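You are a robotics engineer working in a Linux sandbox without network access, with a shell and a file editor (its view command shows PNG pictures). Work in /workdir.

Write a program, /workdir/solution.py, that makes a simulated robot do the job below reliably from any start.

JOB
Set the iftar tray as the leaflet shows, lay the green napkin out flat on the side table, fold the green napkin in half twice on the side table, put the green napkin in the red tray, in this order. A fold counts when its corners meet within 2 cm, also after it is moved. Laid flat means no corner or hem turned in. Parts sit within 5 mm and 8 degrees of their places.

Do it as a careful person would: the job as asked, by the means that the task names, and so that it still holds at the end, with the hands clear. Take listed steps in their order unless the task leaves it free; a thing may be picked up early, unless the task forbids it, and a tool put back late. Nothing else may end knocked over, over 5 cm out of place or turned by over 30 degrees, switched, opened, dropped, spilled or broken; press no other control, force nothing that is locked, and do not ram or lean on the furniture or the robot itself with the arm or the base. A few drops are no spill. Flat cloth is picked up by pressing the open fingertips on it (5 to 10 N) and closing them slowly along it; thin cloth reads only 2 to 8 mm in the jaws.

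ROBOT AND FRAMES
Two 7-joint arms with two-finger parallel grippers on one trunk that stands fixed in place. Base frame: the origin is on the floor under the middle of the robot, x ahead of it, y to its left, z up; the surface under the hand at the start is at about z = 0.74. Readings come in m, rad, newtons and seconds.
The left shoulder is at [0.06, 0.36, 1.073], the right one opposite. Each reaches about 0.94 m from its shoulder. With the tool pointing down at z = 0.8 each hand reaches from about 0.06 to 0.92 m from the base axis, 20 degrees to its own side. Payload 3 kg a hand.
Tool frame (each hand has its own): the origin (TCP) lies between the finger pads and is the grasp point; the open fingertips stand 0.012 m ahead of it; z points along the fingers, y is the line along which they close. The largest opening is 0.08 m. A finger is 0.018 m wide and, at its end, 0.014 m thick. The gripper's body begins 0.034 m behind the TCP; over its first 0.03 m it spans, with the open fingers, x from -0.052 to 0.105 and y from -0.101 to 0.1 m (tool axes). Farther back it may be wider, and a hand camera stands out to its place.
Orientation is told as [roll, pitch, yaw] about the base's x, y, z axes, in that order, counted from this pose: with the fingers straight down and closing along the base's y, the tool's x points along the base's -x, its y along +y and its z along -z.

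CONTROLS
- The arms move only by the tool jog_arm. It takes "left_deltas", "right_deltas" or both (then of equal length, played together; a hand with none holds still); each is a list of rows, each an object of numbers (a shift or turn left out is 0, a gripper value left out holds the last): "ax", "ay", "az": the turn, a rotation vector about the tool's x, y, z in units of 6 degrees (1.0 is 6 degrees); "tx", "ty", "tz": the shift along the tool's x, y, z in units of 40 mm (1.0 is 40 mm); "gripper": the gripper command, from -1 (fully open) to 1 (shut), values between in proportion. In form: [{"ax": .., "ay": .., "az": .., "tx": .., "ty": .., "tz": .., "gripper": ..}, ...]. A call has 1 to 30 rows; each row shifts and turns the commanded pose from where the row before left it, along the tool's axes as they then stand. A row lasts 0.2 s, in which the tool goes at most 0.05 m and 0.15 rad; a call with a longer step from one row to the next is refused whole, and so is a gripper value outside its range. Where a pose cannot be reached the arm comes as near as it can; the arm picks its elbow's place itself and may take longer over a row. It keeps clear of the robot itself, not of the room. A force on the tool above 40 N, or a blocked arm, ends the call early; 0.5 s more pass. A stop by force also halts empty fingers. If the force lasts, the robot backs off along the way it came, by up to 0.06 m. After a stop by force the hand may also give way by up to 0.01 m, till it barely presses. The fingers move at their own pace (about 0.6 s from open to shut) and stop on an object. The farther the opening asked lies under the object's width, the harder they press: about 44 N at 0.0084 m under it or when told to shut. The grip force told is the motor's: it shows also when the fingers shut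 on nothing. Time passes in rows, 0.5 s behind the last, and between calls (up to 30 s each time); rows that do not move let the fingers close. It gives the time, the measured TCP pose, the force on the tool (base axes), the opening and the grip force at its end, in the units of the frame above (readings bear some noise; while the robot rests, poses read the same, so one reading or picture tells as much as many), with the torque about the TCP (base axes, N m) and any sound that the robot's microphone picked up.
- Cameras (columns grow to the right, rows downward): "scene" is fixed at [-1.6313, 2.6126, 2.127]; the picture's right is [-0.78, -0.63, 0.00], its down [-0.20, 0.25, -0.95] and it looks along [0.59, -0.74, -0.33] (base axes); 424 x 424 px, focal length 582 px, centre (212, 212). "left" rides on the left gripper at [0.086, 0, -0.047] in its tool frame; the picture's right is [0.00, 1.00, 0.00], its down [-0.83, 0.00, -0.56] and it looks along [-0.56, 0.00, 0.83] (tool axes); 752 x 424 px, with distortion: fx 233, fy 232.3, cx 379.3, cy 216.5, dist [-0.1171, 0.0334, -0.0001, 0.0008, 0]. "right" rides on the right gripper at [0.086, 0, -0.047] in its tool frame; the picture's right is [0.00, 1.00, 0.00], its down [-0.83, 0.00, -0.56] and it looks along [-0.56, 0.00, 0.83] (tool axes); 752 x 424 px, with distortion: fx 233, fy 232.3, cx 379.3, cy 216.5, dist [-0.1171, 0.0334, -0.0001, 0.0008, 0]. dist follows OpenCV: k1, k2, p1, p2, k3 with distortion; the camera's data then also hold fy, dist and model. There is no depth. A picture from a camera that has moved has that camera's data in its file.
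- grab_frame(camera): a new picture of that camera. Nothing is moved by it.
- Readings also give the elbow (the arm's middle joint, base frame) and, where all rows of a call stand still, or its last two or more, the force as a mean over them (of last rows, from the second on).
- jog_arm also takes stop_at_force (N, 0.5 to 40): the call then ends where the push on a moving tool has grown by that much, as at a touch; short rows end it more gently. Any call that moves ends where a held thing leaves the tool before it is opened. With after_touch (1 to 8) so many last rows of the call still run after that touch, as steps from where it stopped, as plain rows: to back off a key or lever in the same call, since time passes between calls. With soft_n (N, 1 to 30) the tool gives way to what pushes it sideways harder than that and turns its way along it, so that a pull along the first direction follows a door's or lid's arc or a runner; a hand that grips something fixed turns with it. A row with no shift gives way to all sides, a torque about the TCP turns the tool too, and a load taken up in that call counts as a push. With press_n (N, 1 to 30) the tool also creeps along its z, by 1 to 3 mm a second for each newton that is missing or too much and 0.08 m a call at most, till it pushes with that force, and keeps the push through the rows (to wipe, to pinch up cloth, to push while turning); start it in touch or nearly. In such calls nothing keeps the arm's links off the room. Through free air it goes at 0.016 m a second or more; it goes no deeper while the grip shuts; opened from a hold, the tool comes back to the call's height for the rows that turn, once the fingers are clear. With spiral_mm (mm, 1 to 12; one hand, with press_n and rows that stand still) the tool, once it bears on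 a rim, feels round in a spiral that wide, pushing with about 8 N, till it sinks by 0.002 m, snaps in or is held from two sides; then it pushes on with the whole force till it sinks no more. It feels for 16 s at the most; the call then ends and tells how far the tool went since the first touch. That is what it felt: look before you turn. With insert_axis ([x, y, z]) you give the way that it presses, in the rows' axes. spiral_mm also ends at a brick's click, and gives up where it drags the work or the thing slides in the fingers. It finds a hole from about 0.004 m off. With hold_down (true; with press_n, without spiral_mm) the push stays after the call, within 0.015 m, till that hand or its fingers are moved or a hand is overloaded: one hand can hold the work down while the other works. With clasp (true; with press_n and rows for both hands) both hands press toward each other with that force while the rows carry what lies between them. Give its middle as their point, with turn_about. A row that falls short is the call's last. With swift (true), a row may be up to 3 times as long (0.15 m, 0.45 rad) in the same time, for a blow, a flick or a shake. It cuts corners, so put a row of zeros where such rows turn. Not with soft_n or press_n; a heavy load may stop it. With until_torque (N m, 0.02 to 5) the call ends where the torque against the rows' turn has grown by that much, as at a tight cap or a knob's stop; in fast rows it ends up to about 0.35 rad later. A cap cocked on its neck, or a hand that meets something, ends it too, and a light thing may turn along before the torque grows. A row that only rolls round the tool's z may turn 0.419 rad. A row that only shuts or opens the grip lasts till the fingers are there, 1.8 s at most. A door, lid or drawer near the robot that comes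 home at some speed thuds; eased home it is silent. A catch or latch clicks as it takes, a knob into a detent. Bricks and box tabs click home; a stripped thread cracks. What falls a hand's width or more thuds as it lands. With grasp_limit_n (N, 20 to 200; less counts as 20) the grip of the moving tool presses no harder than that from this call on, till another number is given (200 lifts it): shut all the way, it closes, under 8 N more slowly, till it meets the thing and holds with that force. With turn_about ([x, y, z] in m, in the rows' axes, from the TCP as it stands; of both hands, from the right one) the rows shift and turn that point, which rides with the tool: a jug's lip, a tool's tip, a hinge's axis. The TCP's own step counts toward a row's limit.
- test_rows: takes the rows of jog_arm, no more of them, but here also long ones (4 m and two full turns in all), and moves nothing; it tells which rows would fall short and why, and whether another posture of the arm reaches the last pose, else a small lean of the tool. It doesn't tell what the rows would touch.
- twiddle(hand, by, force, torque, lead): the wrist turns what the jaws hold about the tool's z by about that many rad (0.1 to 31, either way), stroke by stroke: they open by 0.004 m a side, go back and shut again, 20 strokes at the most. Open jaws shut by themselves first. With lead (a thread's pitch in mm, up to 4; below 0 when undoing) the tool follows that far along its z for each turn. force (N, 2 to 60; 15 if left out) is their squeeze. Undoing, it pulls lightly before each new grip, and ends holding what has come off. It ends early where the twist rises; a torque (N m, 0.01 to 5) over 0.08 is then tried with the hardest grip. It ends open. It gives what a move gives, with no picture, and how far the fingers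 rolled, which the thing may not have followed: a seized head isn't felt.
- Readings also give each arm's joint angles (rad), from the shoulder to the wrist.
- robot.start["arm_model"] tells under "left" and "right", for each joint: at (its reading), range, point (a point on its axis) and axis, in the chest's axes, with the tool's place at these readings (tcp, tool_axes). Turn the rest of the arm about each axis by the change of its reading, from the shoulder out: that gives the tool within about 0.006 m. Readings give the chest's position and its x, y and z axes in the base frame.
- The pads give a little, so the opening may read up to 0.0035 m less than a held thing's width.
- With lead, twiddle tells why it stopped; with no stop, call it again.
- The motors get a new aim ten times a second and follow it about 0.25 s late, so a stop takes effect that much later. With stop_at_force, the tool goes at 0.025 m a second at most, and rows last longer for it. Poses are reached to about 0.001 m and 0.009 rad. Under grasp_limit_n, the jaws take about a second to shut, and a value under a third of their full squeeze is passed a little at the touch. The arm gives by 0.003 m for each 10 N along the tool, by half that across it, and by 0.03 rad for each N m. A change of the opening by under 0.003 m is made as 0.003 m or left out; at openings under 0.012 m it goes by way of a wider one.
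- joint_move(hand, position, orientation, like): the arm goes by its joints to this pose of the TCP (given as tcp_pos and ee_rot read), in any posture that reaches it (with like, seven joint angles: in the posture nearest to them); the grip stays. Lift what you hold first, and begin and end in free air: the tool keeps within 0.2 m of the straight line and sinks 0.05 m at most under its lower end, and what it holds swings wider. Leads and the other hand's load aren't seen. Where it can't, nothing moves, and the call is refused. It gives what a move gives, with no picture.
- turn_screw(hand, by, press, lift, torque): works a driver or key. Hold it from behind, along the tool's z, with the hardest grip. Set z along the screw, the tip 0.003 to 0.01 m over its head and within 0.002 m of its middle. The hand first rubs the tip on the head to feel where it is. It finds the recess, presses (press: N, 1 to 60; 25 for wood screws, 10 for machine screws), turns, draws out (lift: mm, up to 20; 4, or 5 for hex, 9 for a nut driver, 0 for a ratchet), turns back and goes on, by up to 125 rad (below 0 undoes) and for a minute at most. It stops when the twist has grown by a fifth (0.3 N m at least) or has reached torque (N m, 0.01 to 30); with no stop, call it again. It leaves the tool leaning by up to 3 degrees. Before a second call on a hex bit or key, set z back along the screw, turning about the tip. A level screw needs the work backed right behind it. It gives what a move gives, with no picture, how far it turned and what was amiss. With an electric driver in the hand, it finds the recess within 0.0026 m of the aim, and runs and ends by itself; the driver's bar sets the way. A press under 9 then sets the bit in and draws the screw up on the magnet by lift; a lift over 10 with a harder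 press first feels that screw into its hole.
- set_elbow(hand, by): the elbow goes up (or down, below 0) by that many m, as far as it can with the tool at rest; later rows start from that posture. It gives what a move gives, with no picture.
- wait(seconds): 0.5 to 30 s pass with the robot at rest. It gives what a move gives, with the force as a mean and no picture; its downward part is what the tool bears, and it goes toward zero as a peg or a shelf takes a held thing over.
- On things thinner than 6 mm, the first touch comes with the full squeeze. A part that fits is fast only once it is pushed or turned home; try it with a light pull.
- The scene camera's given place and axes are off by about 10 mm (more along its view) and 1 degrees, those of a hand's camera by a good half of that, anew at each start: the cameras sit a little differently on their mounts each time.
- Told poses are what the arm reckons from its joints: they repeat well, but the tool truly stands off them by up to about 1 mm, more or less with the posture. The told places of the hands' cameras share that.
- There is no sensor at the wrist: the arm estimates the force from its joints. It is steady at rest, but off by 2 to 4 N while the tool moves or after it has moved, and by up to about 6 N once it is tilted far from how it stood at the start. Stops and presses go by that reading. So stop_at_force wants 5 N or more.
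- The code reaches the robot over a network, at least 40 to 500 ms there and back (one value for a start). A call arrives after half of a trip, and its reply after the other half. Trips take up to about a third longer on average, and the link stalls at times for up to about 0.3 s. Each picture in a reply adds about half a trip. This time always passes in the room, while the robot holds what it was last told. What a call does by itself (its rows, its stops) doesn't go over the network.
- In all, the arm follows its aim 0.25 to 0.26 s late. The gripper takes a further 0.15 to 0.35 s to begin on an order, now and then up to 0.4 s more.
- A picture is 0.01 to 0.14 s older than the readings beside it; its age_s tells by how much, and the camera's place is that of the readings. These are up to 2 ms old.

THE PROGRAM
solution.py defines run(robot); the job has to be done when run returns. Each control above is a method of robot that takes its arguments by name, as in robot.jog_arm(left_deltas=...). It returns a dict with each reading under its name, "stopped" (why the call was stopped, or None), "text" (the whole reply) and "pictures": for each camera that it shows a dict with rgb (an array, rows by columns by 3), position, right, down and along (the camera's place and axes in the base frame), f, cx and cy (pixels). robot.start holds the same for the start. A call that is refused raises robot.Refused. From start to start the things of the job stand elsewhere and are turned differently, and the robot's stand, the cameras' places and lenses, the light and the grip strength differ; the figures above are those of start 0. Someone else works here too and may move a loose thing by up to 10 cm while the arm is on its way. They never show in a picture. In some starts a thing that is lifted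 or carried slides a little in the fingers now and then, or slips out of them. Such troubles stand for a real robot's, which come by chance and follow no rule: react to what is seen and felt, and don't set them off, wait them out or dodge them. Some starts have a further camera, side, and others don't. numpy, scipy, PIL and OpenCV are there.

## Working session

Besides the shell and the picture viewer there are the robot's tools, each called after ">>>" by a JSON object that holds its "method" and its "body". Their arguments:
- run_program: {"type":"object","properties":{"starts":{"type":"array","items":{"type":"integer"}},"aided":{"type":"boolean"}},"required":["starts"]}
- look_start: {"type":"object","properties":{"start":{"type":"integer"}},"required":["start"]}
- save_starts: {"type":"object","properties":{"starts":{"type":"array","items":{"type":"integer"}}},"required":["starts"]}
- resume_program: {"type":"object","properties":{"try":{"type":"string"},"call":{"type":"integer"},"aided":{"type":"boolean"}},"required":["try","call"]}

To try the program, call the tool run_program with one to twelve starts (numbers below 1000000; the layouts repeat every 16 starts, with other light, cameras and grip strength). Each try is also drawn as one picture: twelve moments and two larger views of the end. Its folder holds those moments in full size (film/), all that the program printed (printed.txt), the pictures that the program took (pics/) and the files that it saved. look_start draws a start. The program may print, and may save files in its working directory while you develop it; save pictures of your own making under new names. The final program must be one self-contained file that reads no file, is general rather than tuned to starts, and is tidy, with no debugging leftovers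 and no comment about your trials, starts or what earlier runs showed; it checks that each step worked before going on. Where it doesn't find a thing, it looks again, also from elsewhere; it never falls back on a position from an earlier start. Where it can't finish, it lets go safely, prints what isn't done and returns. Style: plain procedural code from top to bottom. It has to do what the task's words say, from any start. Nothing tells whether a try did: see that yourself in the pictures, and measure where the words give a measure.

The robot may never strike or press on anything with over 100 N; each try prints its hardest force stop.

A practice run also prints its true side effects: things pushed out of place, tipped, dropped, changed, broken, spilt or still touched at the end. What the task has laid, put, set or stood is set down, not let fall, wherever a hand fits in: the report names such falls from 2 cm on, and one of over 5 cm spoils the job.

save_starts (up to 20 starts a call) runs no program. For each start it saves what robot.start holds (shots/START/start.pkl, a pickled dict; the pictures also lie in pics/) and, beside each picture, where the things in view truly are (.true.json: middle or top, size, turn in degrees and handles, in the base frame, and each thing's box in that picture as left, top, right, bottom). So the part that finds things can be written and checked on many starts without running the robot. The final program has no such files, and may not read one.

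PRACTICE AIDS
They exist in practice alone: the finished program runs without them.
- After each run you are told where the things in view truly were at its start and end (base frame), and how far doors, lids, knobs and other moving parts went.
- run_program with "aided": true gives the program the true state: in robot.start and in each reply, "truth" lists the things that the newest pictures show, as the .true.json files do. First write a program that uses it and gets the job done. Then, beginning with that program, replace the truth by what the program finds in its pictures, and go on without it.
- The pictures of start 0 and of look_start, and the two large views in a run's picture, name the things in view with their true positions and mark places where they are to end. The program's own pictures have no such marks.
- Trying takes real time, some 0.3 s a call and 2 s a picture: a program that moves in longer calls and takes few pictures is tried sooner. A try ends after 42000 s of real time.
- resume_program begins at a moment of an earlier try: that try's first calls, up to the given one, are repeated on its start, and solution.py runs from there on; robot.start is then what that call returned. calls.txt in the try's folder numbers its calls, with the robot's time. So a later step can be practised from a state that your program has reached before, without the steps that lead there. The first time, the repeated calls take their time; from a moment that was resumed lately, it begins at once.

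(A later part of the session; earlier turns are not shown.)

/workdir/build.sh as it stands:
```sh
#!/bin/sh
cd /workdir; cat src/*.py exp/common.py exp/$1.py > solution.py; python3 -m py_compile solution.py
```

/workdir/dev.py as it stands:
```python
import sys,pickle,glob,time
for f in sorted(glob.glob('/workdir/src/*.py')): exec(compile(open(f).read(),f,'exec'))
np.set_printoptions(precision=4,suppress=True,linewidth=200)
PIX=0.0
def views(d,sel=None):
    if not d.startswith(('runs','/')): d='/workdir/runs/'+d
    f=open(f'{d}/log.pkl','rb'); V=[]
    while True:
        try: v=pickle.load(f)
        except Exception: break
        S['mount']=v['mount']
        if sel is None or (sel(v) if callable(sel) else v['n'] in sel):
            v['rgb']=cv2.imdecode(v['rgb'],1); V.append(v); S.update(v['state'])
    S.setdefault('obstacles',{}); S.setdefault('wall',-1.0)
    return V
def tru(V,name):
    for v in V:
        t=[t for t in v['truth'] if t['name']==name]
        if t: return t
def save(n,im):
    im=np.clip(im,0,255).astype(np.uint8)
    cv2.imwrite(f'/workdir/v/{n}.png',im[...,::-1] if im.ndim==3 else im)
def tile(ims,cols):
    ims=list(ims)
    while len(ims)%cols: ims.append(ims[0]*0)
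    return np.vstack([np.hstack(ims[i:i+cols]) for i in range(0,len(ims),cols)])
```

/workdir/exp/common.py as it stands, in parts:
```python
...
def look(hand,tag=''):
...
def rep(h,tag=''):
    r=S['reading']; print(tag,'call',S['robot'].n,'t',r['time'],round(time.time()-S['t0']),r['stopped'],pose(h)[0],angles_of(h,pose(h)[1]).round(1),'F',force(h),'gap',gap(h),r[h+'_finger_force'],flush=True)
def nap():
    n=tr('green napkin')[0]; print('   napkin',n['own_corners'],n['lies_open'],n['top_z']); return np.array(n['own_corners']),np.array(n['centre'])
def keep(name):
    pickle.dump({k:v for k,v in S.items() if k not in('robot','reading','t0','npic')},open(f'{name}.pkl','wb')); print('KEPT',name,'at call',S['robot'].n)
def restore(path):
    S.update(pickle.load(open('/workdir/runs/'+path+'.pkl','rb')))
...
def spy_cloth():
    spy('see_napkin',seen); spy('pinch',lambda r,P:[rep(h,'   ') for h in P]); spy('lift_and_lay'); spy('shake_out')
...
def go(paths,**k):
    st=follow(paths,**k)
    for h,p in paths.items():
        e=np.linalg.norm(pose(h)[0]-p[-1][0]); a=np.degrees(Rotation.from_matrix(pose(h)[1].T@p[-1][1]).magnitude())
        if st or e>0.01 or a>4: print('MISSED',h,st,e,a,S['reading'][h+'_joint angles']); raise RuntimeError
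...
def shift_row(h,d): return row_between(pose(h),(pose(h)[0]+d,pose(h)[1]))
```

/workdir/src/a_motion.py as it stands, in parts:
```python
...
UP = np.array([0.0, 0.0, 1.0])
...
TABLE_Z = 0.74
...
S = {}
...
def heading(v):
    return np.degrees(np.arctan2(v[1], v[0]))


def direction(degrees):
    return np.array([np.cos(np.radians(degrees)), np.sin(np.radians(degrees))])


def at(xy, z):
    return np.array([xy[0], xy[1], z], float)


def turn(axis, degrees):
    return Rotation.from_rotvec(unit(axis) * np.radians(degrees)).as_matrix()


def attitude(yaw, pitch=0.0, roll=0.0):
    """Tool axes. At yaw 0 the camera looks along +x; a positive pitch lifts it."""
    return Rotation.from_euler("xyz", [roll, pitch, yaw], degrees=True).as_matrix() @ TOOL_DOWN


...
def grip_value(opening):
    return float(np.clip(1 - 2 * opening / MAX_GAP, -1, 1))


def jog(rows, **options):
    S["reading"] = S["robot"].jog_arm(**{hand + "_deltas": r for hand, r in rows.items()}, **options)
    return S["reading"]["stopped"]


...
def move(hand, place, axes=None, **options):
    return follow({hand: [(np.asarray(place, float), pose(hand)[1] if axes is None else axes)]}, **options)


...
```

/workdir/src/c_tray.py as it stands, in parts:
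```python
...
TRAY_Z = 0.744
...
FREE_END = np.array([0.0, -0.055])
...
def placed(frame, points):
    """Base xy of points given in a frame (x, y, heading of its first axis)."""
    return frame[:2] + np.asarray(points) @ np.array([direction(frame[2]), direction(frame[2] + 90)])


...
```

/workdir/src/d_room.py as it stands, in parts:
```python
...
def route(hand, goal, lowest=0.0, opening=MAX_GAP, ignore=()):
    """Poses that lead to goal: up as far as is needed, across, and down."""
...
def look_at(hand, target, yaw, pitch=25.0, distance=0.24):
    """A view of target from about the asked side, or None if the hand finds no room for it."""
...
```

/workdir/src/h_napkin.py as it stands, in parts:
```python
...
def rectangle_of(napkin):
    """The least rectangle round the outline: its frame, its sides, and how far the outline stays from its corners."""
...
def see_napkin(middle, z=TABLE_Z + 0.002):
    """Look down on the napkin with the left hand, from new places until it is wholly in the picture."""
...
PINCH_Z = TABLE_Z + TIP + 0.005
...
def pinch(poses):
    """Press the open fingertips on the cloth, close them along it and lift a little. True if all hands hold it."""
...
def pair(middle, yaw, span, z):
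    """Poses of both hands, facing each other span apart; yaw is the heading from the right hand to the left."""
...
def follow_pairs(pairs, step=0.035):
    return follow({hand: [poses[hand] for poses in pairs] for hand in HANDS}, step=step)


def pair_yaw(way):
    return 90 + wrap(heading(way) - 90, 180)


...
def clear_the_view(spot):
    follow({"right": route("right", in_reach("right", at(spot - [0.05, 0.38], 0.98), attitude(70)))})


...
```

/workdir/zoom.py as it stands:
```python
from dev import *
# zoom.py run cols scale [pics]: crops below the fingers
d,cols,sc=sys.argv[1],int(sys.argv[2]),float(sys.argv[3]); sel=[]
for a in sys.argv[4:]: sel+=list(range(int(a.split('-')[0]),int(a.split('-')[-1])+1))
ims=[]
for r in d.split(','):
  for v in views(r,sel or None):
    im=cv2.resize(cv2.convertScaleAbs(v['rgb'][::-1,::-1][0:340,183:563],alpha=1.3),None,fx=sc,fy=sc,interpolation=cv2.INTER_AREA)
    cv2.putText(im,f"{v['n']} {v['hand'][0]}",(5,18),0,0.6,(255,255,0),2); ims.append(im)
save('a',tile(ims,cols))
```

View /workdir/v/a.png

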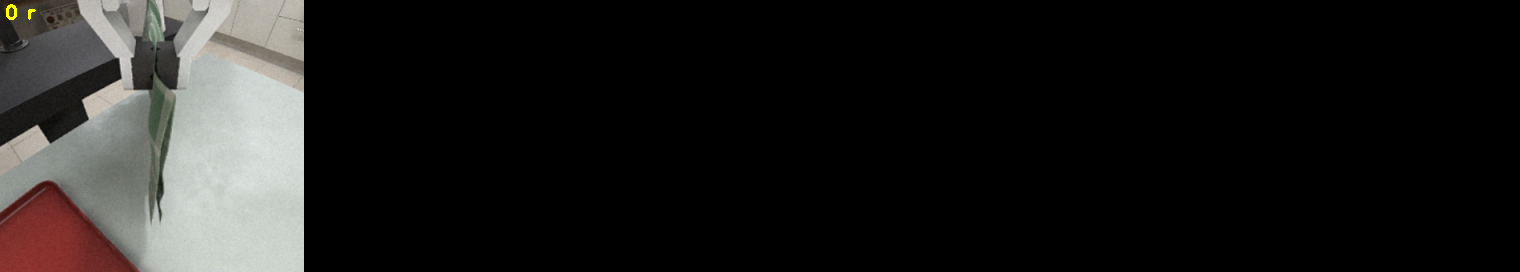

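```bash
cd /workdir && sed -i 's/lay(lambda e,z:pair(e,135,0.24,z),spot+\[0,0.02\]+0.06\*direction(45),direction(45),0.15,roll=30)/lay(lambda e,z:pair(e,45,0.24,z),spot+[0,0.02]+0.06*direction(135),direction(135),0.15,roll=30)/' exp/e12.py && grep -n "lay(" exp/e12.py && ./build.sh e12 && ls runs | tail -2
```

```text
7:    lay(lambda e,z:pair(e,45,0.24,z),spot+[0,0.02]+0.06*direction(135),direction(135),0.15,roll=30)
18:    lay(lambda e,z:pair(e,90,span,z),spot+[-0.06,-0.02],np.array([-1.,0]),0.15,roll=30)
028_start0
029_start0
```

>>> {"method": "resume_program", "body": {"try": "026_start0", "call": 64, "aided": true}}

```text
start 0: the program ran to its end; ended at 228 s after 42 calls; force stops 0; side effects: none; picture: runs/030_start0/film.png
truly, at the start (base frame, m): red tray middle [0.552, -0.247, 0.748], turned -87.0 degrees; steel coaster middle [0.555, -0.552, 0.758], turned -90.0 degrees; tea glass middle [0.762, -0.505, 0.766], turned -89.0 degrees; glass cover middle [0.661, -0.447, 0.766], turned -91.0 degrees; date bowl middle [0.495, -0.474, 0.762], turned -90.0 degrees; date middle [0.35, -0.45, 0.749], turned 60.0 degrees; date middle [0.393, -0.556, 0.759], turned -13.0 degrees; date middle [0.491, -0.623, 0.749], turned 180.0 degrees; green napkin middle [0.619, 0.002, 0.754], its own corners [[0.577, -0.013, 0.741], [0.538, 0.052, 0.742], [0.603, 0.085, 0.746], [0.677, -0.109, 0.741]], 32% lying open; side table top [0.725, -0.265, 0.74], turned -90.0 degrees; red tray top [0.498, -0.249, 0.744], turned -87.0 degrees; wooden board middle [0.53, -0.51, 0.745], turned -90.0 degrees; iftar tray leaflet middle [0.872, -0.259, 0.873], turned -86.0 degrees
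truly, at the end (base frame, m): red tray middle [0.552, -0.247, 0.748], turned -87.0 degrees; steel coaster middle [0.555, -0.552, 0.758], turned -90.0 degrees; tea glass middle [0.762, -0.505, 0.766], turned -89.0 degrees; glass cover middle [0.661, -0.447, 0.766], turned -91.0 degrees; date bowl middle [0.495, -0.474, 0.762], turned -90.0 degrees; date middle [0.35, -0.45, 0.749], turned 60.0 degrees; green napkin middle [0.513, 0.043, 0.746], its own corners [[0.579, -0.042, 0.742], [0.583, -0.031, 0.742], [0.584, -0.028, 0.741], [0.561, -0.026, 0.741]], 26% lying open; side table top [0.725, -0.265, 0.74], turned -90.0 degrees; red tray top [0.498, -0.249, 0.744], turned -87.0 degrees; wooden board middle [0.53, -0.51, 0.745], turned -90.0 degrees; layer cake middle [0.685, 0.154, 0.525], turned -86.0 degrees; iftar tray leaflet middle [0.872, -0.259, 0.873], turned -86.0 degrees; layer cake middle [0.755, 0.154, 0.525], turned -95.0 degrees; platter middle [0.755, 0.12, 0.516], turned -90.0 degrees
```

```bash
cd /workdir && R=$(ls runs | tail -1) && echo $R && cut -c1-200 runs/$R/log.txt | grep -v '\[pic' | tail -42; python3 zoom.py $R 5 0.8
```

```text
030_start0
   napkin [[0.646, 0.232, 0.741], [0.342, 0.226, 0.741], [0.349, -0.072, 0.741], [0.654, -0.071, 0.741]] 0.99 0.744
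pinch call 6 t 152.8: {..} -> True
    call 6 t 152.8 140 None [0.4949 0.1993 0.7753] [-88.5  -0.4   0.2] F [-1.3 -0.1 -0.4] gap 0.002 5.9
    call 6 t 152.8 140 None [ 0.5001 -0.0412  0.7735] [91.6 -0.2  0.2] F [-0.1  0.8 -0.2] gap 0.002 44.0
 call 8 t 157.3 193 None [0.6782 0.0967 0.9235] [-135.     0.1    0.4] F [ 0.   0.  -0.5] gap 0.002 6.5
 call 8 t 157.3 193 None [ 0.5077 -0.0724  0.9253] [45.   0.2  0. ] F [-0.4  0.3 -1.9] gap 0.002 44.4
   napkin [[0.715, 0.097, 0.776], [0.71, 0.107, 0.773], [0.483, -0.092, 0.774], [0.488, -0.098, 0.775]] 0.09 0.926
   napkin [[0.672, 0.141, 0.741], [0.67, 0.149, 0.741], [0.46, -0.066, 0.741], [0.467, -0.073, 0.742]] 0.49 0.776
   napkin [[0.672, 0.141, 0.741], [0.67, 0.149, 0.741], [0.46, -0.066, 0.741], [0.467, -0.073, 0.742]] 0.51 0.769
   napkin [[0.672, 0.141, 0.741], [0.67, 0.149, 0.741], [0.46, -0.066, 0.741], [0.467, -0.073, 0.742]] 0.51 0.755
see_napkin call 16 t 172.9: [0.515 0.07 ] -> {..}
   area 0.506 True [ 0.5183  0.089  45.768 ] [0.307  0.1557] [0.0045 0.0047 0.0079 0.0142] hems [(304, -133), (274, 45), (148, -40), (137, 134)]
   napkin [[0.672, 0.141, 0.741], [0.67, 0.149, 0.741], [0.46, -0.066, 0.741], [0.467, -0.073, 0.742]] 0.51 0.755
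KEPT fold1 at call 16
pinch call 20 t 188.3: {..} -> True
    call 20 t 188.3 404 None [0.4688 0.1375 0.7745] [-43.9 -11.5 -11.5] F [-0.8  0.6 -0.9] gap 0.0035 11.8
   napkin [[0.656, 0.147, 0.741], [0.655, 0.154, 0.741], [0.456, -0.045, 0.741], [0.46, -0.049, 0.742]] 0.46 0.79
KEPT tent at call 27
 call 28 t 204.5 524 None [0.5566 0.0529 0.759 ] [135.6  11.2  11.3] F [ 1.5 -1.   1.1] gap 0.0031 12.8
 call 32 t 209.8 564 None [0.6249 0.1111 0.9247] [-89.5 -15.8  -0. ] F [ 0.2 -0.2 -1.4] gap 0.0035 11.7
 call 32 t 209.8 564 None [ 0.625  -0.0097  0.9252] [90.2 15.9  0.4] F [2.1 1.4 0.4] gap 0.0031 13.0
   napkin [[0.612, -0.035, 0.796], [0.612, -0.026, 0.79], [0.606, -0.026, 0.787], [0.597, -0.034, 0.798]] 0.09 0.936
   napkin [[0.576, -0.042, 0.742], [0.581, -0.031, 0.742], [0.582, -0.028, 0.741], [0.559, -0.025, 0.74]] 0.24 0.778
   napkin [[0.578, -0.042, 0.742], [0.583, -0.031, 0.742], [0.584, -0.028, 0.741], [0.561, -0.026, 0.74]] 0.25 0.774
   napkin [[0.579, -0.042, 0.742], [0.583, -0.031, 0.742], [0.584, -0.028, 0.741], [0.561, -0.026, 0.741]] 0.26 0.768
see_napkin call 40 t 223.4: [0.515 0.07 ] -> {..}
   area 0.257 True [ 0.5173  0.0431 83.2902] [0.1602 0.1544] [0.006  0.0023 0.0072 0.0079] hems [(151, -96), (148, 81), (146, -5), (116, 176)]
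   napkin [[0.579, -0.042, 0.742], [0.583, -0.031, 0.742], [0.584, -0.028, 0.741], [0.561, -0.026, 0.741]] 0.26 0.768
KEPT fold2 at call 40
```

View /workdir/v/a.png

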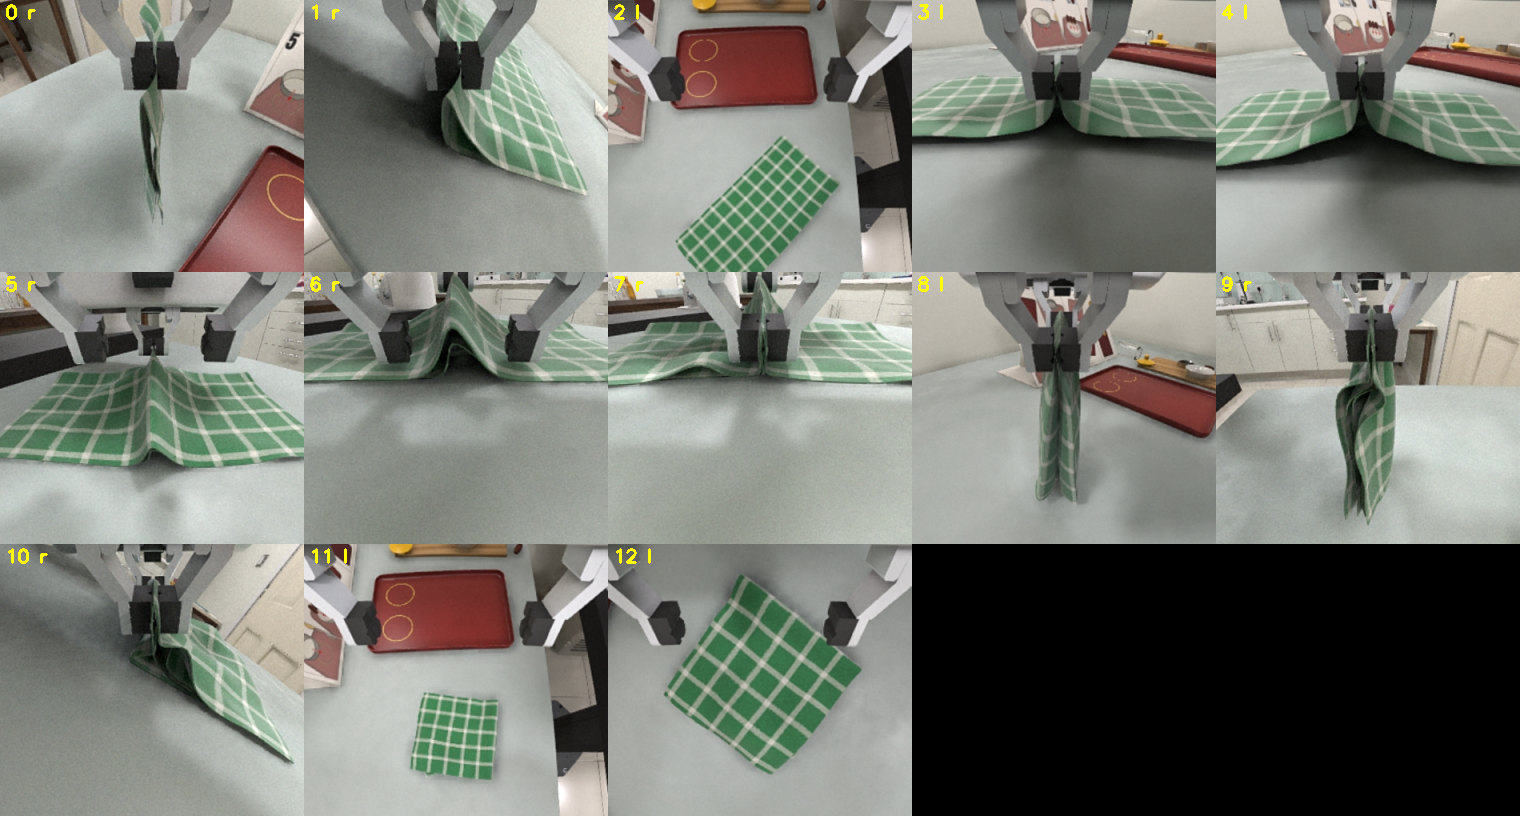

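```bash
cd /workdir
cat > exp/e12.py <<'E'
def lay2(Q,end,way,z0=TABLE_Z):
    hinge=np.cross(at(way,0),UP)
    def R(b,z,r=0): return {h:(p,turn(hinge,-r)@A) for h,(p,A) in Q(end-way*b,z0+z).items()}
    F=lambda L,st:go({h:[q[h] for q in L] for h in L[0]},step=st)
    h=list(R(0,0))[-1]
    F([R(0.12,0.18)],0.03); [rep(h) for h in R(0,0)]; nap(); look(h)
    F([R(0.12,0.17,40)],0.03); nap(); look(h)
    F([R(0.085,0.125,40)],0.02); nap()
    F([R(0.045,0.075,35),R(0.015,0.04,30),R(0,0.028,30)],0.022); nap(); look(h)
    jog({h:[{'gripper':grip_value(0.02)}] for h in R(0,0)})
    F([R(-0.025,0.055,30),R(-0.03,0.15)],0.02); nap()
def main(robot):
    restore('030_start0/fold1'); spy_cloth(); spot=S['spot']
    F,sides=np.array([0.5183,0.089,45.768]),[0.307,0.1557]; yaw=pair_yaw(direction(F[2]+90))
    a,b=sides[1]/2-0.0095,sides[1]/2-0.025; span=a+b; m=F[:2]+direction(yaw)*(a-b)/2
    P=lambda z:pair(m,yaw,span,z)
    if not pinch({'left':P(PINCH_Z)['left']}): return
    move('left',*P(0.79)['left'],step=0.015)
    h='right'; A=attitude(yaw,-30); go({h:route(h,(P(0.82)[h][0],A),0.86,0.05)},opening=0.05)
    go({h:[(P(0.762)[h][0],A)]},step=0.015); look(h)
    jog({h:[{'gripper':grip_value(0.025)},{'gripper':1},{}]}); rep(h); span+=0.003
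    follow_pairs([P(0.80),P(0.92)],0.025)
    lay2(lambda e,z:pair(e,90,span,z),spot+[-0.06,-0.02],np.array([-1.,0]))
    clear_the_view(spot); n=see_napkin(spot); keep('fold2')
    go({'left':route('left',(np.array([0.38,0.56,1.02]),attitude(-20)))})
    F,sides,_=rectangle_of(n); k=min(range(4),key=lambda k:direction(F[2]+90*k)[0]); out=direction(F[2]+90*k); edge=F[:2]+out*sides[k%2]/2
    A=turn(np.cross(at(out,0),UP),-15)@attitude(heading(out)-90); g=edge-0.012*out
    go({h:route(h,(at(g,0.80),A),0.86,0.05)},opening=0.044); look(h)
    go({h:[(at(g,0.763),A)]},step=0.015); look(h)
    jog({h:[{'gripper':grip_value(0.024)},shift_row(h,-0.0025*UP),{'gripper':1},{}]}); rep(h); look(h); nap()
    T=S['tray']; way=-direction(T[2]+90); end=placed(T,FREE_END)+0.06*way
    go({h:[(at(g-0.03*out,0.84),A),(at(g-0.1*out,0.93),attitude(heading(out)-90))]},step=0.025)
    lay2(lambda e,z:{h:(at(e,z),attitude(heading(way)-90))},end,way,TRAY_Z)
    look_at(h,at(placed(T,FREE_END),0.744),20,40,0.22); nap(); look_at(h,at(placed(T,FREE_END),0.744),110,-10,0.22)
E
./build.sh e12
```

```text
(no output)
```

>>> {"method": "resume_program", "body": {"try": "030_start0", "call": 80, "aided": true}}

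```text
start 0: the program ran to its end; ended at 194 s after 6 calls; force stops 0; side effects: napkin is still touched; picture: runs/031_start0/film.png
truly, at the start (base frame, m): red tray middle [0.552, -0.247, 0.748], turned -87.0 degrees; steel coaster middle [0.555, -0.552, 0.758], turned -90.0 degrees; tea glass middle [0.762, -0.505, 0.766], turned -89.0 degrees; glass cover middle [0.661, -0.447, 0.766], turned -91.0 degrees; date bowl middle [0.495, -0.474, 0.762], turned -90.0 degrees; date middle [0.35, -0.45, 0.749], turned 60.0 degrees; date middle [0.393, -0.556, 0.759], turned -13.0 degrees; date middle [0.491, -0.623, 0.749], turned 180.0 degrees; green napkin middle [0.619, 0.002, 0.754], its own corners [[0.577, -0.013, 0.741], [0.538, 0.052, 0.742], [0.603, 0.085, 0.746], [0.677, -0.109, 0.741]], 32% lying open; side table top [0.725, -0.265, 0.74], turned -90.0 degrees; red tray top [0.498, -0.249, 0.744], turned -87.0 degrees; wooden board middle [0.53, -0.51, 0.745], turned -90.0 degrees; iftar tray leaflet middle [0.872, -0.259, 0.873], turned -86.0 degrees
truly, at the end (base frame, m): red tray middle [0.552, -0.247, 0.748], turned -87.0 degrees; glass cover middle [0.661, -0.447, 0.766], turned -91.0 degrees; date bowl middle [0.495, -0.474, 0.762], turned -90.0 degrees; date middle [0.35, -0.45, 0.749], turned 60.0 degrees; green napkin middle [0.51, 0.098, 0.748], its own corners [[0.656, 0.148, 0.741], [0.655, 0.154, 0.741], [0.456, -0.045, 0.741], [0.459, -0.049, 0.742]], 46% lying open; red tray top [0.498, -0.249, 0.744], turned -87.0 degrees; layer cake middle [0.685, 0.154, 0.525], turned -86.0 degrees; layer cake middle [0.755, 0.154, 0.525], turned -95.0 degrees; platter middle [0.755, 0.12, 0.516], turned -90.0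 degrees; layer cake middle [0.825, 0.154, 0.525], turned -88.0 degrees; iftar tray leaflet middle [0.872, -0.259, 0.873], turned -86.0 degrees
```

```bash
cd /workdir && R=$(ls runs | tail -1) && echo $R && cut -c1-200 runs/$R/log.txt | grep -v '\[pic' | tail -42; python3 zoom.py $R 5 0.8
```

```text
031_start0
pinch call 4 t 188.2: {..} -> True
    call 4 t 188.2 53 None [0.4695 0.137  0.7738] [-44.4 -11.  -11.4] F [-0.3  0.9 -0.7] gap 0.0043 12.4
MISSED right no room over the table 0.05810509363605151 0.09781360995563411 [-0.115, 0.935, 0.808, 1.737, -0.169, 0.836, -1.749]
EXC RuntimeError() [('main', 1187), ('go', 1158)]Traceback (most recent call last):
  File "/workdir/zoom.py", line 10, in <module>
    save('a',tile(ims,cols))
             ~~~~^^^^^^^^^^
  File "/workdir/dev.py", line 26, in tile
    return np.vstack([np.hstack(ims[i:i+cols]) for i in range(0,len(ims),cols)])
           ~~~~~~~~~^^^^^^^^^^^^^^^^^^^^^^^^^^^^^^^^^^^^^^^^^^^^^^^^^^^^^^^^^^^^
    return _nx.concatenate(arrs, 0, dtype=dtype, casting=casting)
           ~~~~~~~~~~~~~~~^^^^^^^^^^^^^^^^^^^^^^^^^^^^^^^^^^^^^^^
ValueError: need at least one array to concatenate
```

View /workdir/v/a.png

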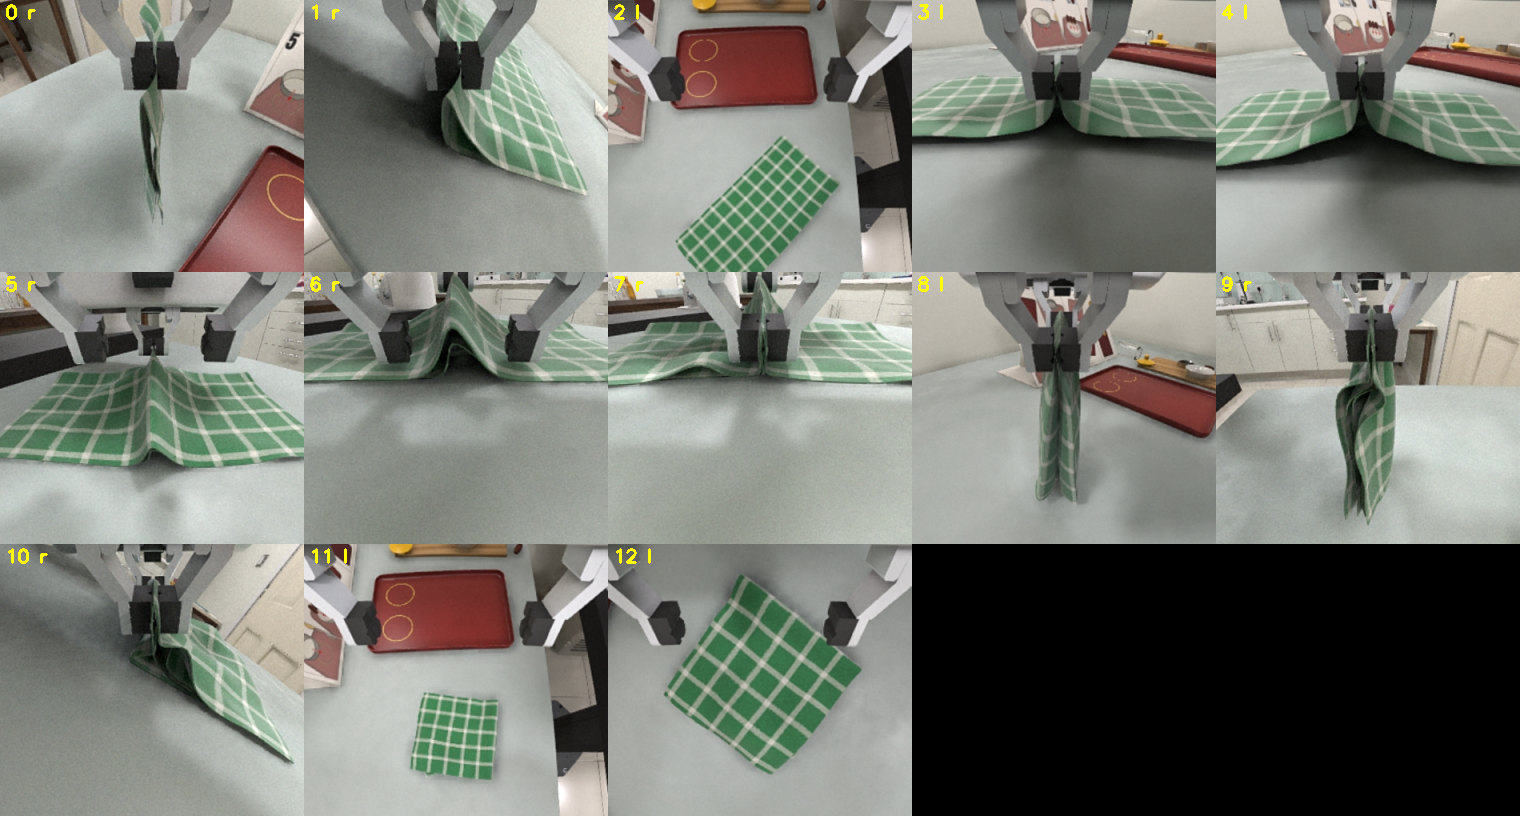

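```bash
cd /workdir && python3 - <<'E'
s=open('exp/e12.py').read()
s=s.replace("A=attitude(yaw,-30)","A=attitude(yaw,-22)").replace("P(0.762)[h][0]","P(0.760)[h][0]")
s=s.replace("    follow_pairs([P(0.80),P(0.92)],0.025)\n    lay2(lambda e,z:pair(e,90,span,z)","    def Q(e,y,z):\n        p=pair(e,y,span,z); return {'left':p['left'],'right':(p['right'][0],attitude(y,-8))}\n    follow_pairs([Q(m,yaw,0.80),Q(m,yaw,0.92)],0.025)\n    lay2(lambda e,z:Q(e,90,z)")
open('exp/e12.py','w').write(s)
E
./build.sh e12
```

```text
(no output)
```

>>> {"method": "resume_program", "body": {"try": "030_start0", "call": 80, "aided": true}}

```text
start 0: the program ran to its end; ended at 257 s after 43 calls; force stops 0; side effects: none; picture: runs/032_start0/film.png
truly, at the start (base frame, m): red tray middle [0.552, -0.247, 0.748], turned -87.0 degrees; steel coaster middle [0.555, -0.552, 0.758], turned -90.0 degrees; tea glass middle [0.762, -0.505, 0.766], turned -89.0 degrees; glass cover middle [0.661, -0.447, 0.766], turned -91.0 degrees; date bowl middle [0.495, -0.474, 0.762], turned -90.0 degrees; date middle [0.35, -0.45, 0.749], turned 60.0 degrees; date middle [0.393, -0.556, 0.759], turned -13.0 degrees; date middle [0.491, -0.623, 0.749], turned 180.0 degrees; green napkin middle [0.619, 0.002, 0.754], its own corners [[0.577, -0.013, 0.741], [0.538, 0.052, 0.742], [0.603, 0.085, 0.746], [0.677, -0.109, 0.741]], 32% lying open; side table top [0.725, -0.265, 0.74], turned -90.0 degrees; red tray top [0.498, -0.249, 0.744], turned -87.0 degrees; wooden board middle [0.53, -0.51, 0.745], turned -90.0 degrees; iftar tray leaflet middle [0.872, -0.259, 0.873], turned -86.0 degrees
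truly, at the end (base frame, m): red tray middle [0.552, -0.247, 0.748], turned -87.0 degrees; glass cover middle [0.661, -0.447, 0.766], turned -91.0 degrees; date bowl middle [0.495, -0.474, 0.762], turned -90.0 degrees; date middle [0.35, -0.45, 0.749], turned 60.0 degrees; green napkin middle [0.517, -0.201, 0.76], its own corners [[0.59, -0.275, 0.749], [0.544, -0.136, 0.741], [0.554, -0.124, 0.741], [0.574, -0.27, 0.745]], 27% lying open; side table top [0.725, -0.265, 0.74], turned -90.0 degrees; red tray top [0.498, -0.249, 0.744], turned -87.0 degrees; wooden board middle [0.53, -0.51, 0.745], turned -90.0 degrees; iftar tray leaflet middle [0.872, -0.259, 0.873], turned -86.0 degrees
```

```bash
cd /workdir && R=$(ls runs | tail -1) && echo $R && cut -c1-200 runs/$R/log.txt | grep -v '\[pic' | tail -42; python3 zoom.py $R 5 0.8
```

```text
032_start0
pinch call 4 t 188.2: {..} -> True
    call 4 t 188.2 126 None [0.4696 0.1375 0.7742] [-44.2 -11.1 -11.5] F [-0.7  0.9 -0.7] gap 0.0039 12.4
 call 9 t 197.9 265 None [0.5561 0.0525 0.7606] [135.8  15.7  16. ] F [ 0.9 -0.7  2.6] gap 0.0027 43.9
 call 11 t 202.4 320 None [0.5752 0.1115 0.9195] [-90.2 -16.3   0.2] F [-0.7 -0.3  0.4] gap 0.0039 11.8
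 call 11 t 202.4 320 None [ 0.5754 -0.0118  0.9201] [90.   8.  -0.3] F [ 1.1  0.9 -1. ] gap 0.0027 43.6
   napkin [[0.592, -0.038, 0.782], [0.584, -0.032, 0.775], [0.57, -0.024, 0.772], [0.565, -0.033, 0.781]] 0.06 0.927
   napkin [[0.615, -0.039, 0.782], [0.61, -0.029, 0.771], [0.59, -0.025, 0.767], [0.58, -0.031, 0.775]] 0.08 0.915
   napkin [[0.574, -0.041, 0.742], [0.58, -0.031, 0.741], [0.575, -0.029, 0.741], [0.559, -0.034, 0.741]] 0.1 0.87
   napkin [[0.582, -0.035, 0.742], [0.579, -0.032, 0.742], [0.574, -0.029, 0.741], [0.559, -0.034, 0.741]] 0.23 0.774
   napkin [[0.581, -0.035, 0.743], [0.579, -0.032, 0.742], [0.574, -0.029, 0.741], [0.559, -0.034, 0.741]] 0.26 0.764
see_napkin call 22 t 218.7: [0.515 0.07 ] -> {..}
   area 0.258 True [ 0.5137  0.0446 85.5673] [0.155  0.1549] [0.0024 0.0017 0.0138 0.0026] hems [(152, 175), (151, -94), (140, -4), (138, 84)]
   napkin [[0.581, -0.035, 0.743], [0.579, -0.032, 0.742], [0.574, -0.029, 0.741], [0.559, -0.034, 0.741]] 0.26 0.764
KEPT fold2 at call 22
 call 28 t 230.5 502 None [0.449  0.0496 0.7608] [ 85.4  -1.  -15. ] F [1.9 1.2 2.3] gap 0.0016 43.8
   napkin [[0.576, -0.038, 0.743], [0.584, -0.034, 0.743], [0.579, -0.031, 0.741], [0.564, -0.036, 0.741]] 0.26 0.762
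 call 31 t 236.0 574 None [ 0.5581 -0.2466  0.9227] [93.   0.1  0.2] F [ 0.5  1.  -1.4] gap 0.0016 43.8
   napkin [[0.575, -0.291, 0.758], [0.542, -0.136, 0.741], [0.555, -0.126, 0.741], [0.557, -0.292, 0.76]] 0.14 0.921
   napkin [[0.609, -0.288, 0.759], [0.542, -0.136, 0.741], [0.555, -0.125, 0.741], [0.588, -0.285, 0.755]] 0.15 0.913
   napkin [[0.592, -0.279, 0.745], [0.542, -0.136, 0.741], [0.554, -0.123, 0.741], [0.578, -0.268, 0.745]] 0.19 0.868
   napkin [[0.589, -0.275, 0.75], [0.545, -0.136, 0.741], [0.553, -0.124, 0.741], [0.573, -0.271, 0.745]] 0.27 0.798
   napkin [[0.59, -0.275, 0.749], [0.544, -0.136, 0.741], [0.554, -0.124, 0.741], [0.574, -0.27, 0.745]] 0.27 0.797
   napkin [[0.59, -0.275, 0.749], [0.544, -0.136, 0.741], [0.554, -0.124, 0.741], [0.574, -0.27, 0.745]] 0.27 0.797
```

View /workdir/v/a.png

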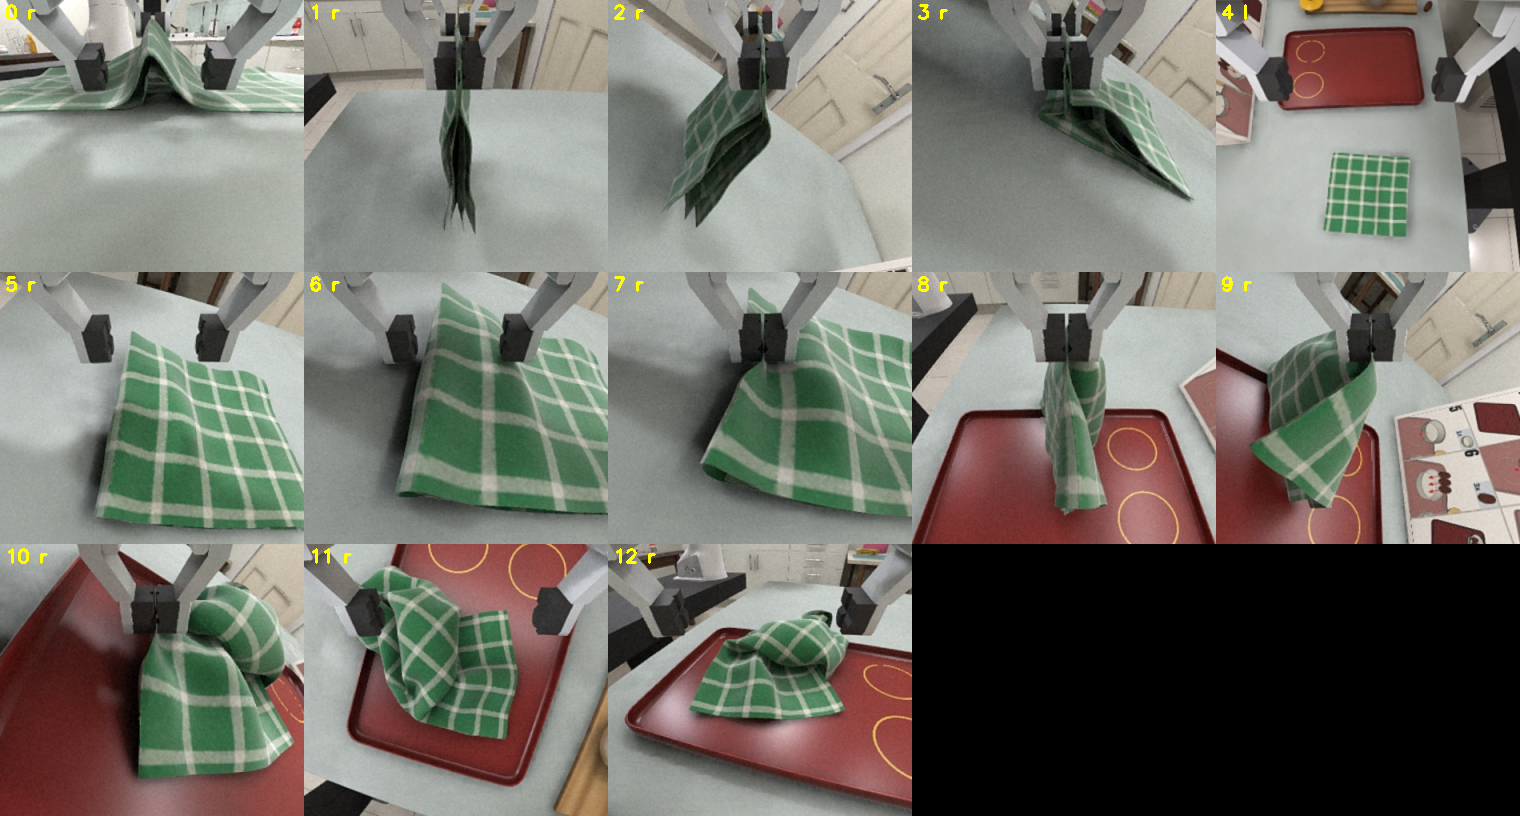

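```bash
cd /workdir
python3 - <<'E'
s=open('exp/e12.py').read()
a=s.index("    F([R(0.12,0.18)]"); b=s.index("def main")
s=s[:a]+"""    F([R(0.175,0.18)],0.03); [rep(h) for h in R(0,0)]; nap(); look(h)
    F([R(0.165,0.165,30),R(0.13,0.135,30),R(0.075,0.11,30)],0.02); nap(); look(h)
    F([R(0.03,0.07,(30+roll)/2)],0.02); nap()
    F([R(0,0.026,roll)],0.02); nap(); look(h)
    jog({h:[{'gripper':grip_value(0.02)}] for h in R(0,0)})
    F([R(-0.0008*roll,0.055,roll),R(-0.001*roll,0.15)],0.02); nap()
"""+s[b:]
s=s.replace("def lay2(Q,end,way,z0=TABLE_Z):","def lay2(Q,end,way,z0=TABLE_Z,roll=30):")
s=s.replace("spot+[-0.06,-0.02],np.array([-1.,0]))","spot+[-0.06,-0.02],np.array([-1.,0]),roll=5)")
a=s.index("    A=turn(np.cross(at(out,0)"); b=s.index("    T=S['tray']")
s=s[:a]+"""    A=attitude(heading(out)-90); g=edge-0.014*out
    go({h:route(h,(at(g,0.80),A),0.86,0.05)},opening=0.04); look(h)
    pinch({h:(at(g,PINCH_Z+0.003),A)}); look(h); nap()
"""+s[b:]
open('exp/e12.py','w').write(s)
E
./build.sh e12
```

```text
(no output)
```

>>> {"method": "resume_program", "body": {"try": "030_start0", "call": 80, "aided": true}}

```text
start 0: the program ran to its end; ended at 269 s after 44 calls; force stops 0; side effects: none; picture: runs/033_start0/film.png
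truly, at the start (base frame, m): red tray middle [0.552, -0.247, 0.748], turned -87.0 degrees; steel coaster middle [0.555, -0.552, 0.758], turned -90.0 degrees; tea glass middle [0.762, -0.505, 0.766], turned -89.0 degrees; glass cover middle [0.661, -0.447, 0.766], turned -91.0 degrees; date bowl middle [0.495, -0.474, 0.762], turned -90.0 degrees; date middle [0.35, -0.45, 0.749], turned 60.0 degrees; date middle [0.393, -0.556, 0.759], turned -13.0 degrees; date middle [0.491, -0.623, 0.749], turned 180.0 degrees; green napkin middle [0.619, 0.002, 0.754], its own corners [[0.577, -0.013, 0.741], [0.538, 0.052, 0.742], [0.603, 0.085, 0.746], [0.677, -0.109, 0.741]], 32% lying open; side table top [0.725, -0.265, 0.74], turned -90.0 degrees; red tray top [0.498, -0.249, 0.744], turned -87.0 degrees; wooden board middle [0.53, -0.51, 0.745], turned -90.0 degrees; iftar tray leaflet middle [0.872, -0.259, 0.873], turned -86.0 degrees
truly, at the end (base frame, m): red tray middle [0.552, -0.247, 0.748], turned -87.0 degrees; tea glass middle [0.762, -0.505, 0.766], turned -89.0 degrees; glass cover middle [0.661, -0.447, 0.766], turned -91.0 degrees; date bowl middle [0.495, -0.474, 0.762], turned -90.0 degrees; date middle [0.35, -0.45, 0.749], turned 60.0 degrees; green napkin middle [0.503, -0.252, 0.747], its own corners [[0.562, -0.33, 0.746], [0.585, -0.313, 0.747], [0.583, -0.318, 0.746], [0.578, -0.319, 0.745]], 27% lying open; side table top [0.725, -0.265, 0.74], turned -90.0 degrees; red tray top [0.498, -0.249, 0.744], turned -87.0 degrees; wooden board middle [0.53, -0.51, 0.745], turned -90.0 degrees; iftar tray leaflet middle [0.872, -0.259, 0.873], turned -86.0 degrees
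```

```bash
cd /workdir && R=$(ls runs | tail -1) && echo $R && cut -c1-200 runs/$R/log.txt | grep -v '\[pic' | tail -42; python3 zoom.py $R 5 0.8
```

```text
033_start0
pinch call 4 t 195.4: {..} -> True
    call 4 t 195.4 236 None [0.4697 0.1376 0.7746] [-44.3 -11.  -11. ] F [-0.4 -0.5  0.3] gap 0.0039 8.9
 call 9 t 204.6 320 None [0.5569 0.0521 0.7614] [135.5  15.6  15.5] F [1.  0.8 0.7] gap 0.0027 44.0
 call 11 t 209.2 363 None [0.6302 0.1111 0.9202] [-90.2 -15.9   0.2] F [-1.3 -0.8 -0.7] gap 0.0039 8.6
 call 11 t 209.2 363 None [ 0.6297 -0.0117  0.9205] [90.3  7.8 -0.2] F [ 0.3  1.5 -1.3] gap 0.0027 44.3
   napkin [[0.65, -0.037, 0.782], [0.647, -0.027, 0.775], [0.626, -0.022, 0.771], [0.621, -0.031, 0.78]] 0.07 0.927
   napkin [[0.605, -0.039, 0.741], [0.609, -0.029, 0.741], [0.605, -0.025, 0.741], [0.591, -0.032, 0.741]] 0.16 0.855
   napkin [[0.591, -0.039, 0.742], [0.596, -0.03, 0.743], [0.592, -0.027, 0.742], [0.578, -0.033, 0.741]] 0.22 0.816
   napkin [[0.579, -0.04, 0.743], [0.586, -0.031, 0.743], [0.582, -0.027, 0.742], [0.569, -0.034, 0.741]] 0.24 0.772
   napkin [[0.58, -0.04, 0.743], [0.586, -0.031, 0.743], [0.583, -0.027, 0.742], [0.57, -0.034, 0.741]] 0.27 0.769
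see_napkin call 22 t 225.0: [0.515 0.07 ] -> {..}
   area 0.265 True [ 0.5169  0.0425 -4.4474] [0.1587 0.1575] [0.0103 0.003  0.0009 0.0104] hems [(154, -95), (148, -3), (143, 81), (128, 176)]
   napkin [[0.58, -0.04, 0.743], [0.586, -0.031, 0.743], [0.583, -0.027, 0.742], [0.57, -0.034, 0.741]] 0.27 0.769
KEPT fold2 at call 22
pinch call 29 t 241.6: {..} -> True
    call 29 t 241.6 567 None [0.4514 0.0465 0.7774] [85.2  0.4  0.1] F [ 0.   0.4 -1.8] gap 0.0023 43.8
   napkin [[0.561, -0.037, 0.743], [0.579, -0.027, 0.743], [0.578, -0.024, 0.742], [0.565, -0.031, 0.741]] 0.24 0.785
 call 32 t 246.9 638 None [ 0.6112 -0.2433  0.9235] [92.9  0.  -0.1] F [-0.2 -0.4 -0.3] gap 0.0023 44.2
   napkin [[0.634, -0.319, 0.796], [0.628, -0.304, 0.773], [0.612, -0.301, 0.768], [0.608, -0.303, 0.77]] 0.08 0.93
   napkin [[0.576, -0.318, 0.745], [0.603, -0.309, 0.746], [0.596, -0.313, 0.746], [0.592, -0.31, 0.745]] 0.16 0.861
   napkin [[0.568, -0.326, 0.745], [0.594, -0.313, 0.747], [0.59, -0.318, 0.746], [0.586, -0.316, 0.745]] 0.21 0.819
   napkin [[0.561, -0.33, 0.746], [0.585, -0.313, 0.747], [0.582, -0.318, 0.746], [0.578, -0.319, 0.745]] 0.25 0.777
   napkin [[0.562, -0.33, 0.746], [0.585, -0.313, 0.747], [0.583, -0.318, 0.746], [0.578, -0.319, 0.745]] 0.27 0.766
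   napkin [[0.562, -0.33, 0.746], [0.585, -0.313, 0.747], [0.583, -0.318, 0.746], [0.578, -0.319, 0.745]] 0.27 0.766
```

View /workdir/v/a.png

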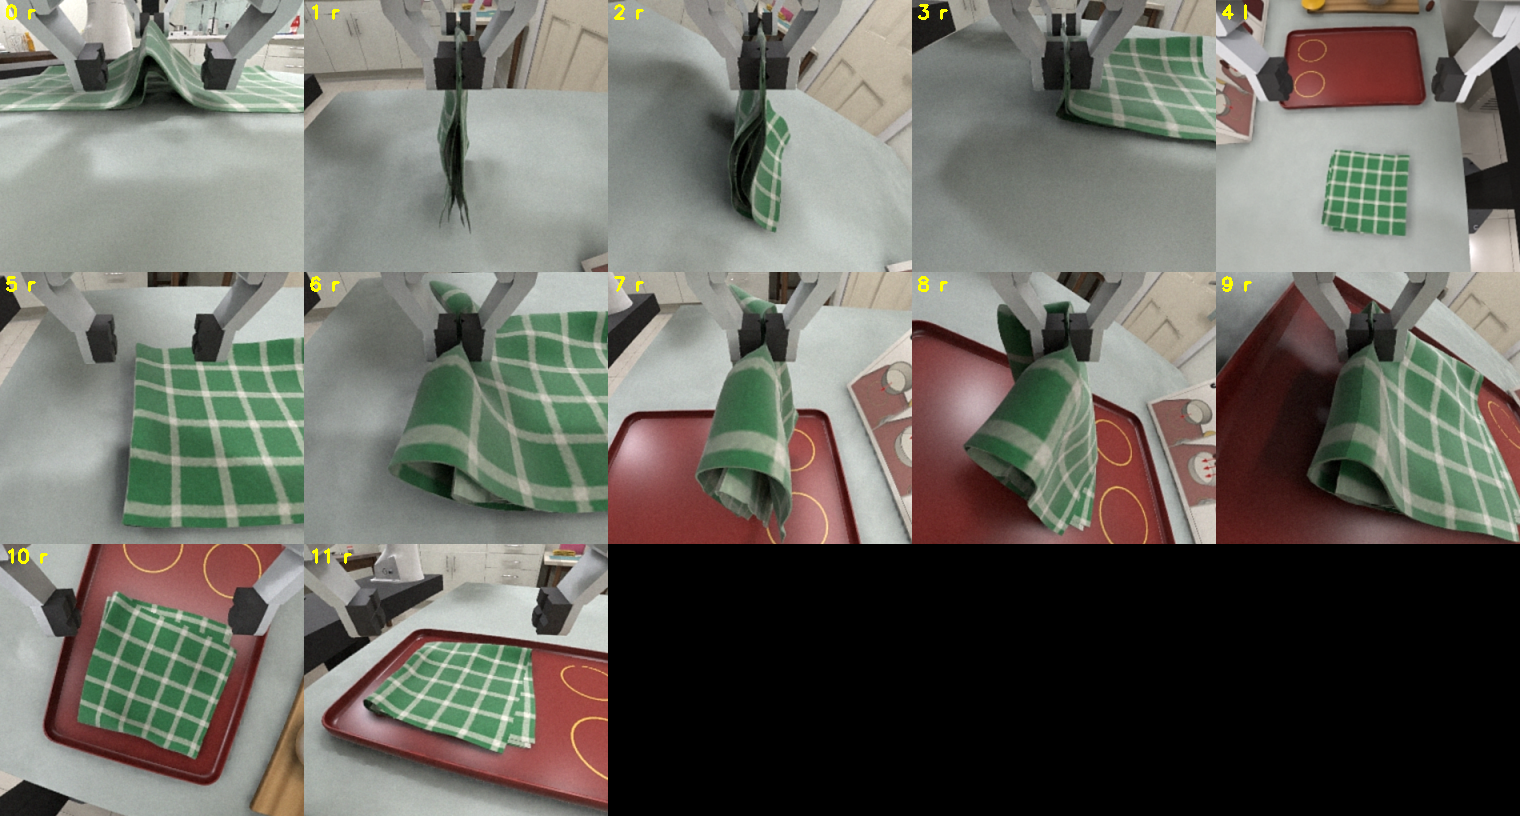

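```bash
cd /workdir
python3 - <<'E'
s=open('exp/e12.py').read()
s=s.replace("F([R(0.165,0.165,30),R(0.13,0.135,30),R(0.075,0.11,30)],0.02)","F([R(0.165,0.16,50),R(0.13,0.127,50),R(0.07,0.105,50)],0.02)").replace("R(0.03,0.07,(30+roll)/2)","R(0.03,0.07,45)")
s=s.replace("g=edge-0.014*out","g=edge-0.01*out")
s=s.replace("    pinch({h:(at(g,PINCH_Z+0.003),A)}); look(h); nap()","    go({h:[(at(g,0.761),A)]},step=0.015); look(h); jog({h:[{'gripper':grip_value(0.02)},{'gripper':1},{}]}); rep(h); look(h); nap()")
open('exp/e12.py','w').write(s)
E
./build.sh e12
```

```text
(no output)
```

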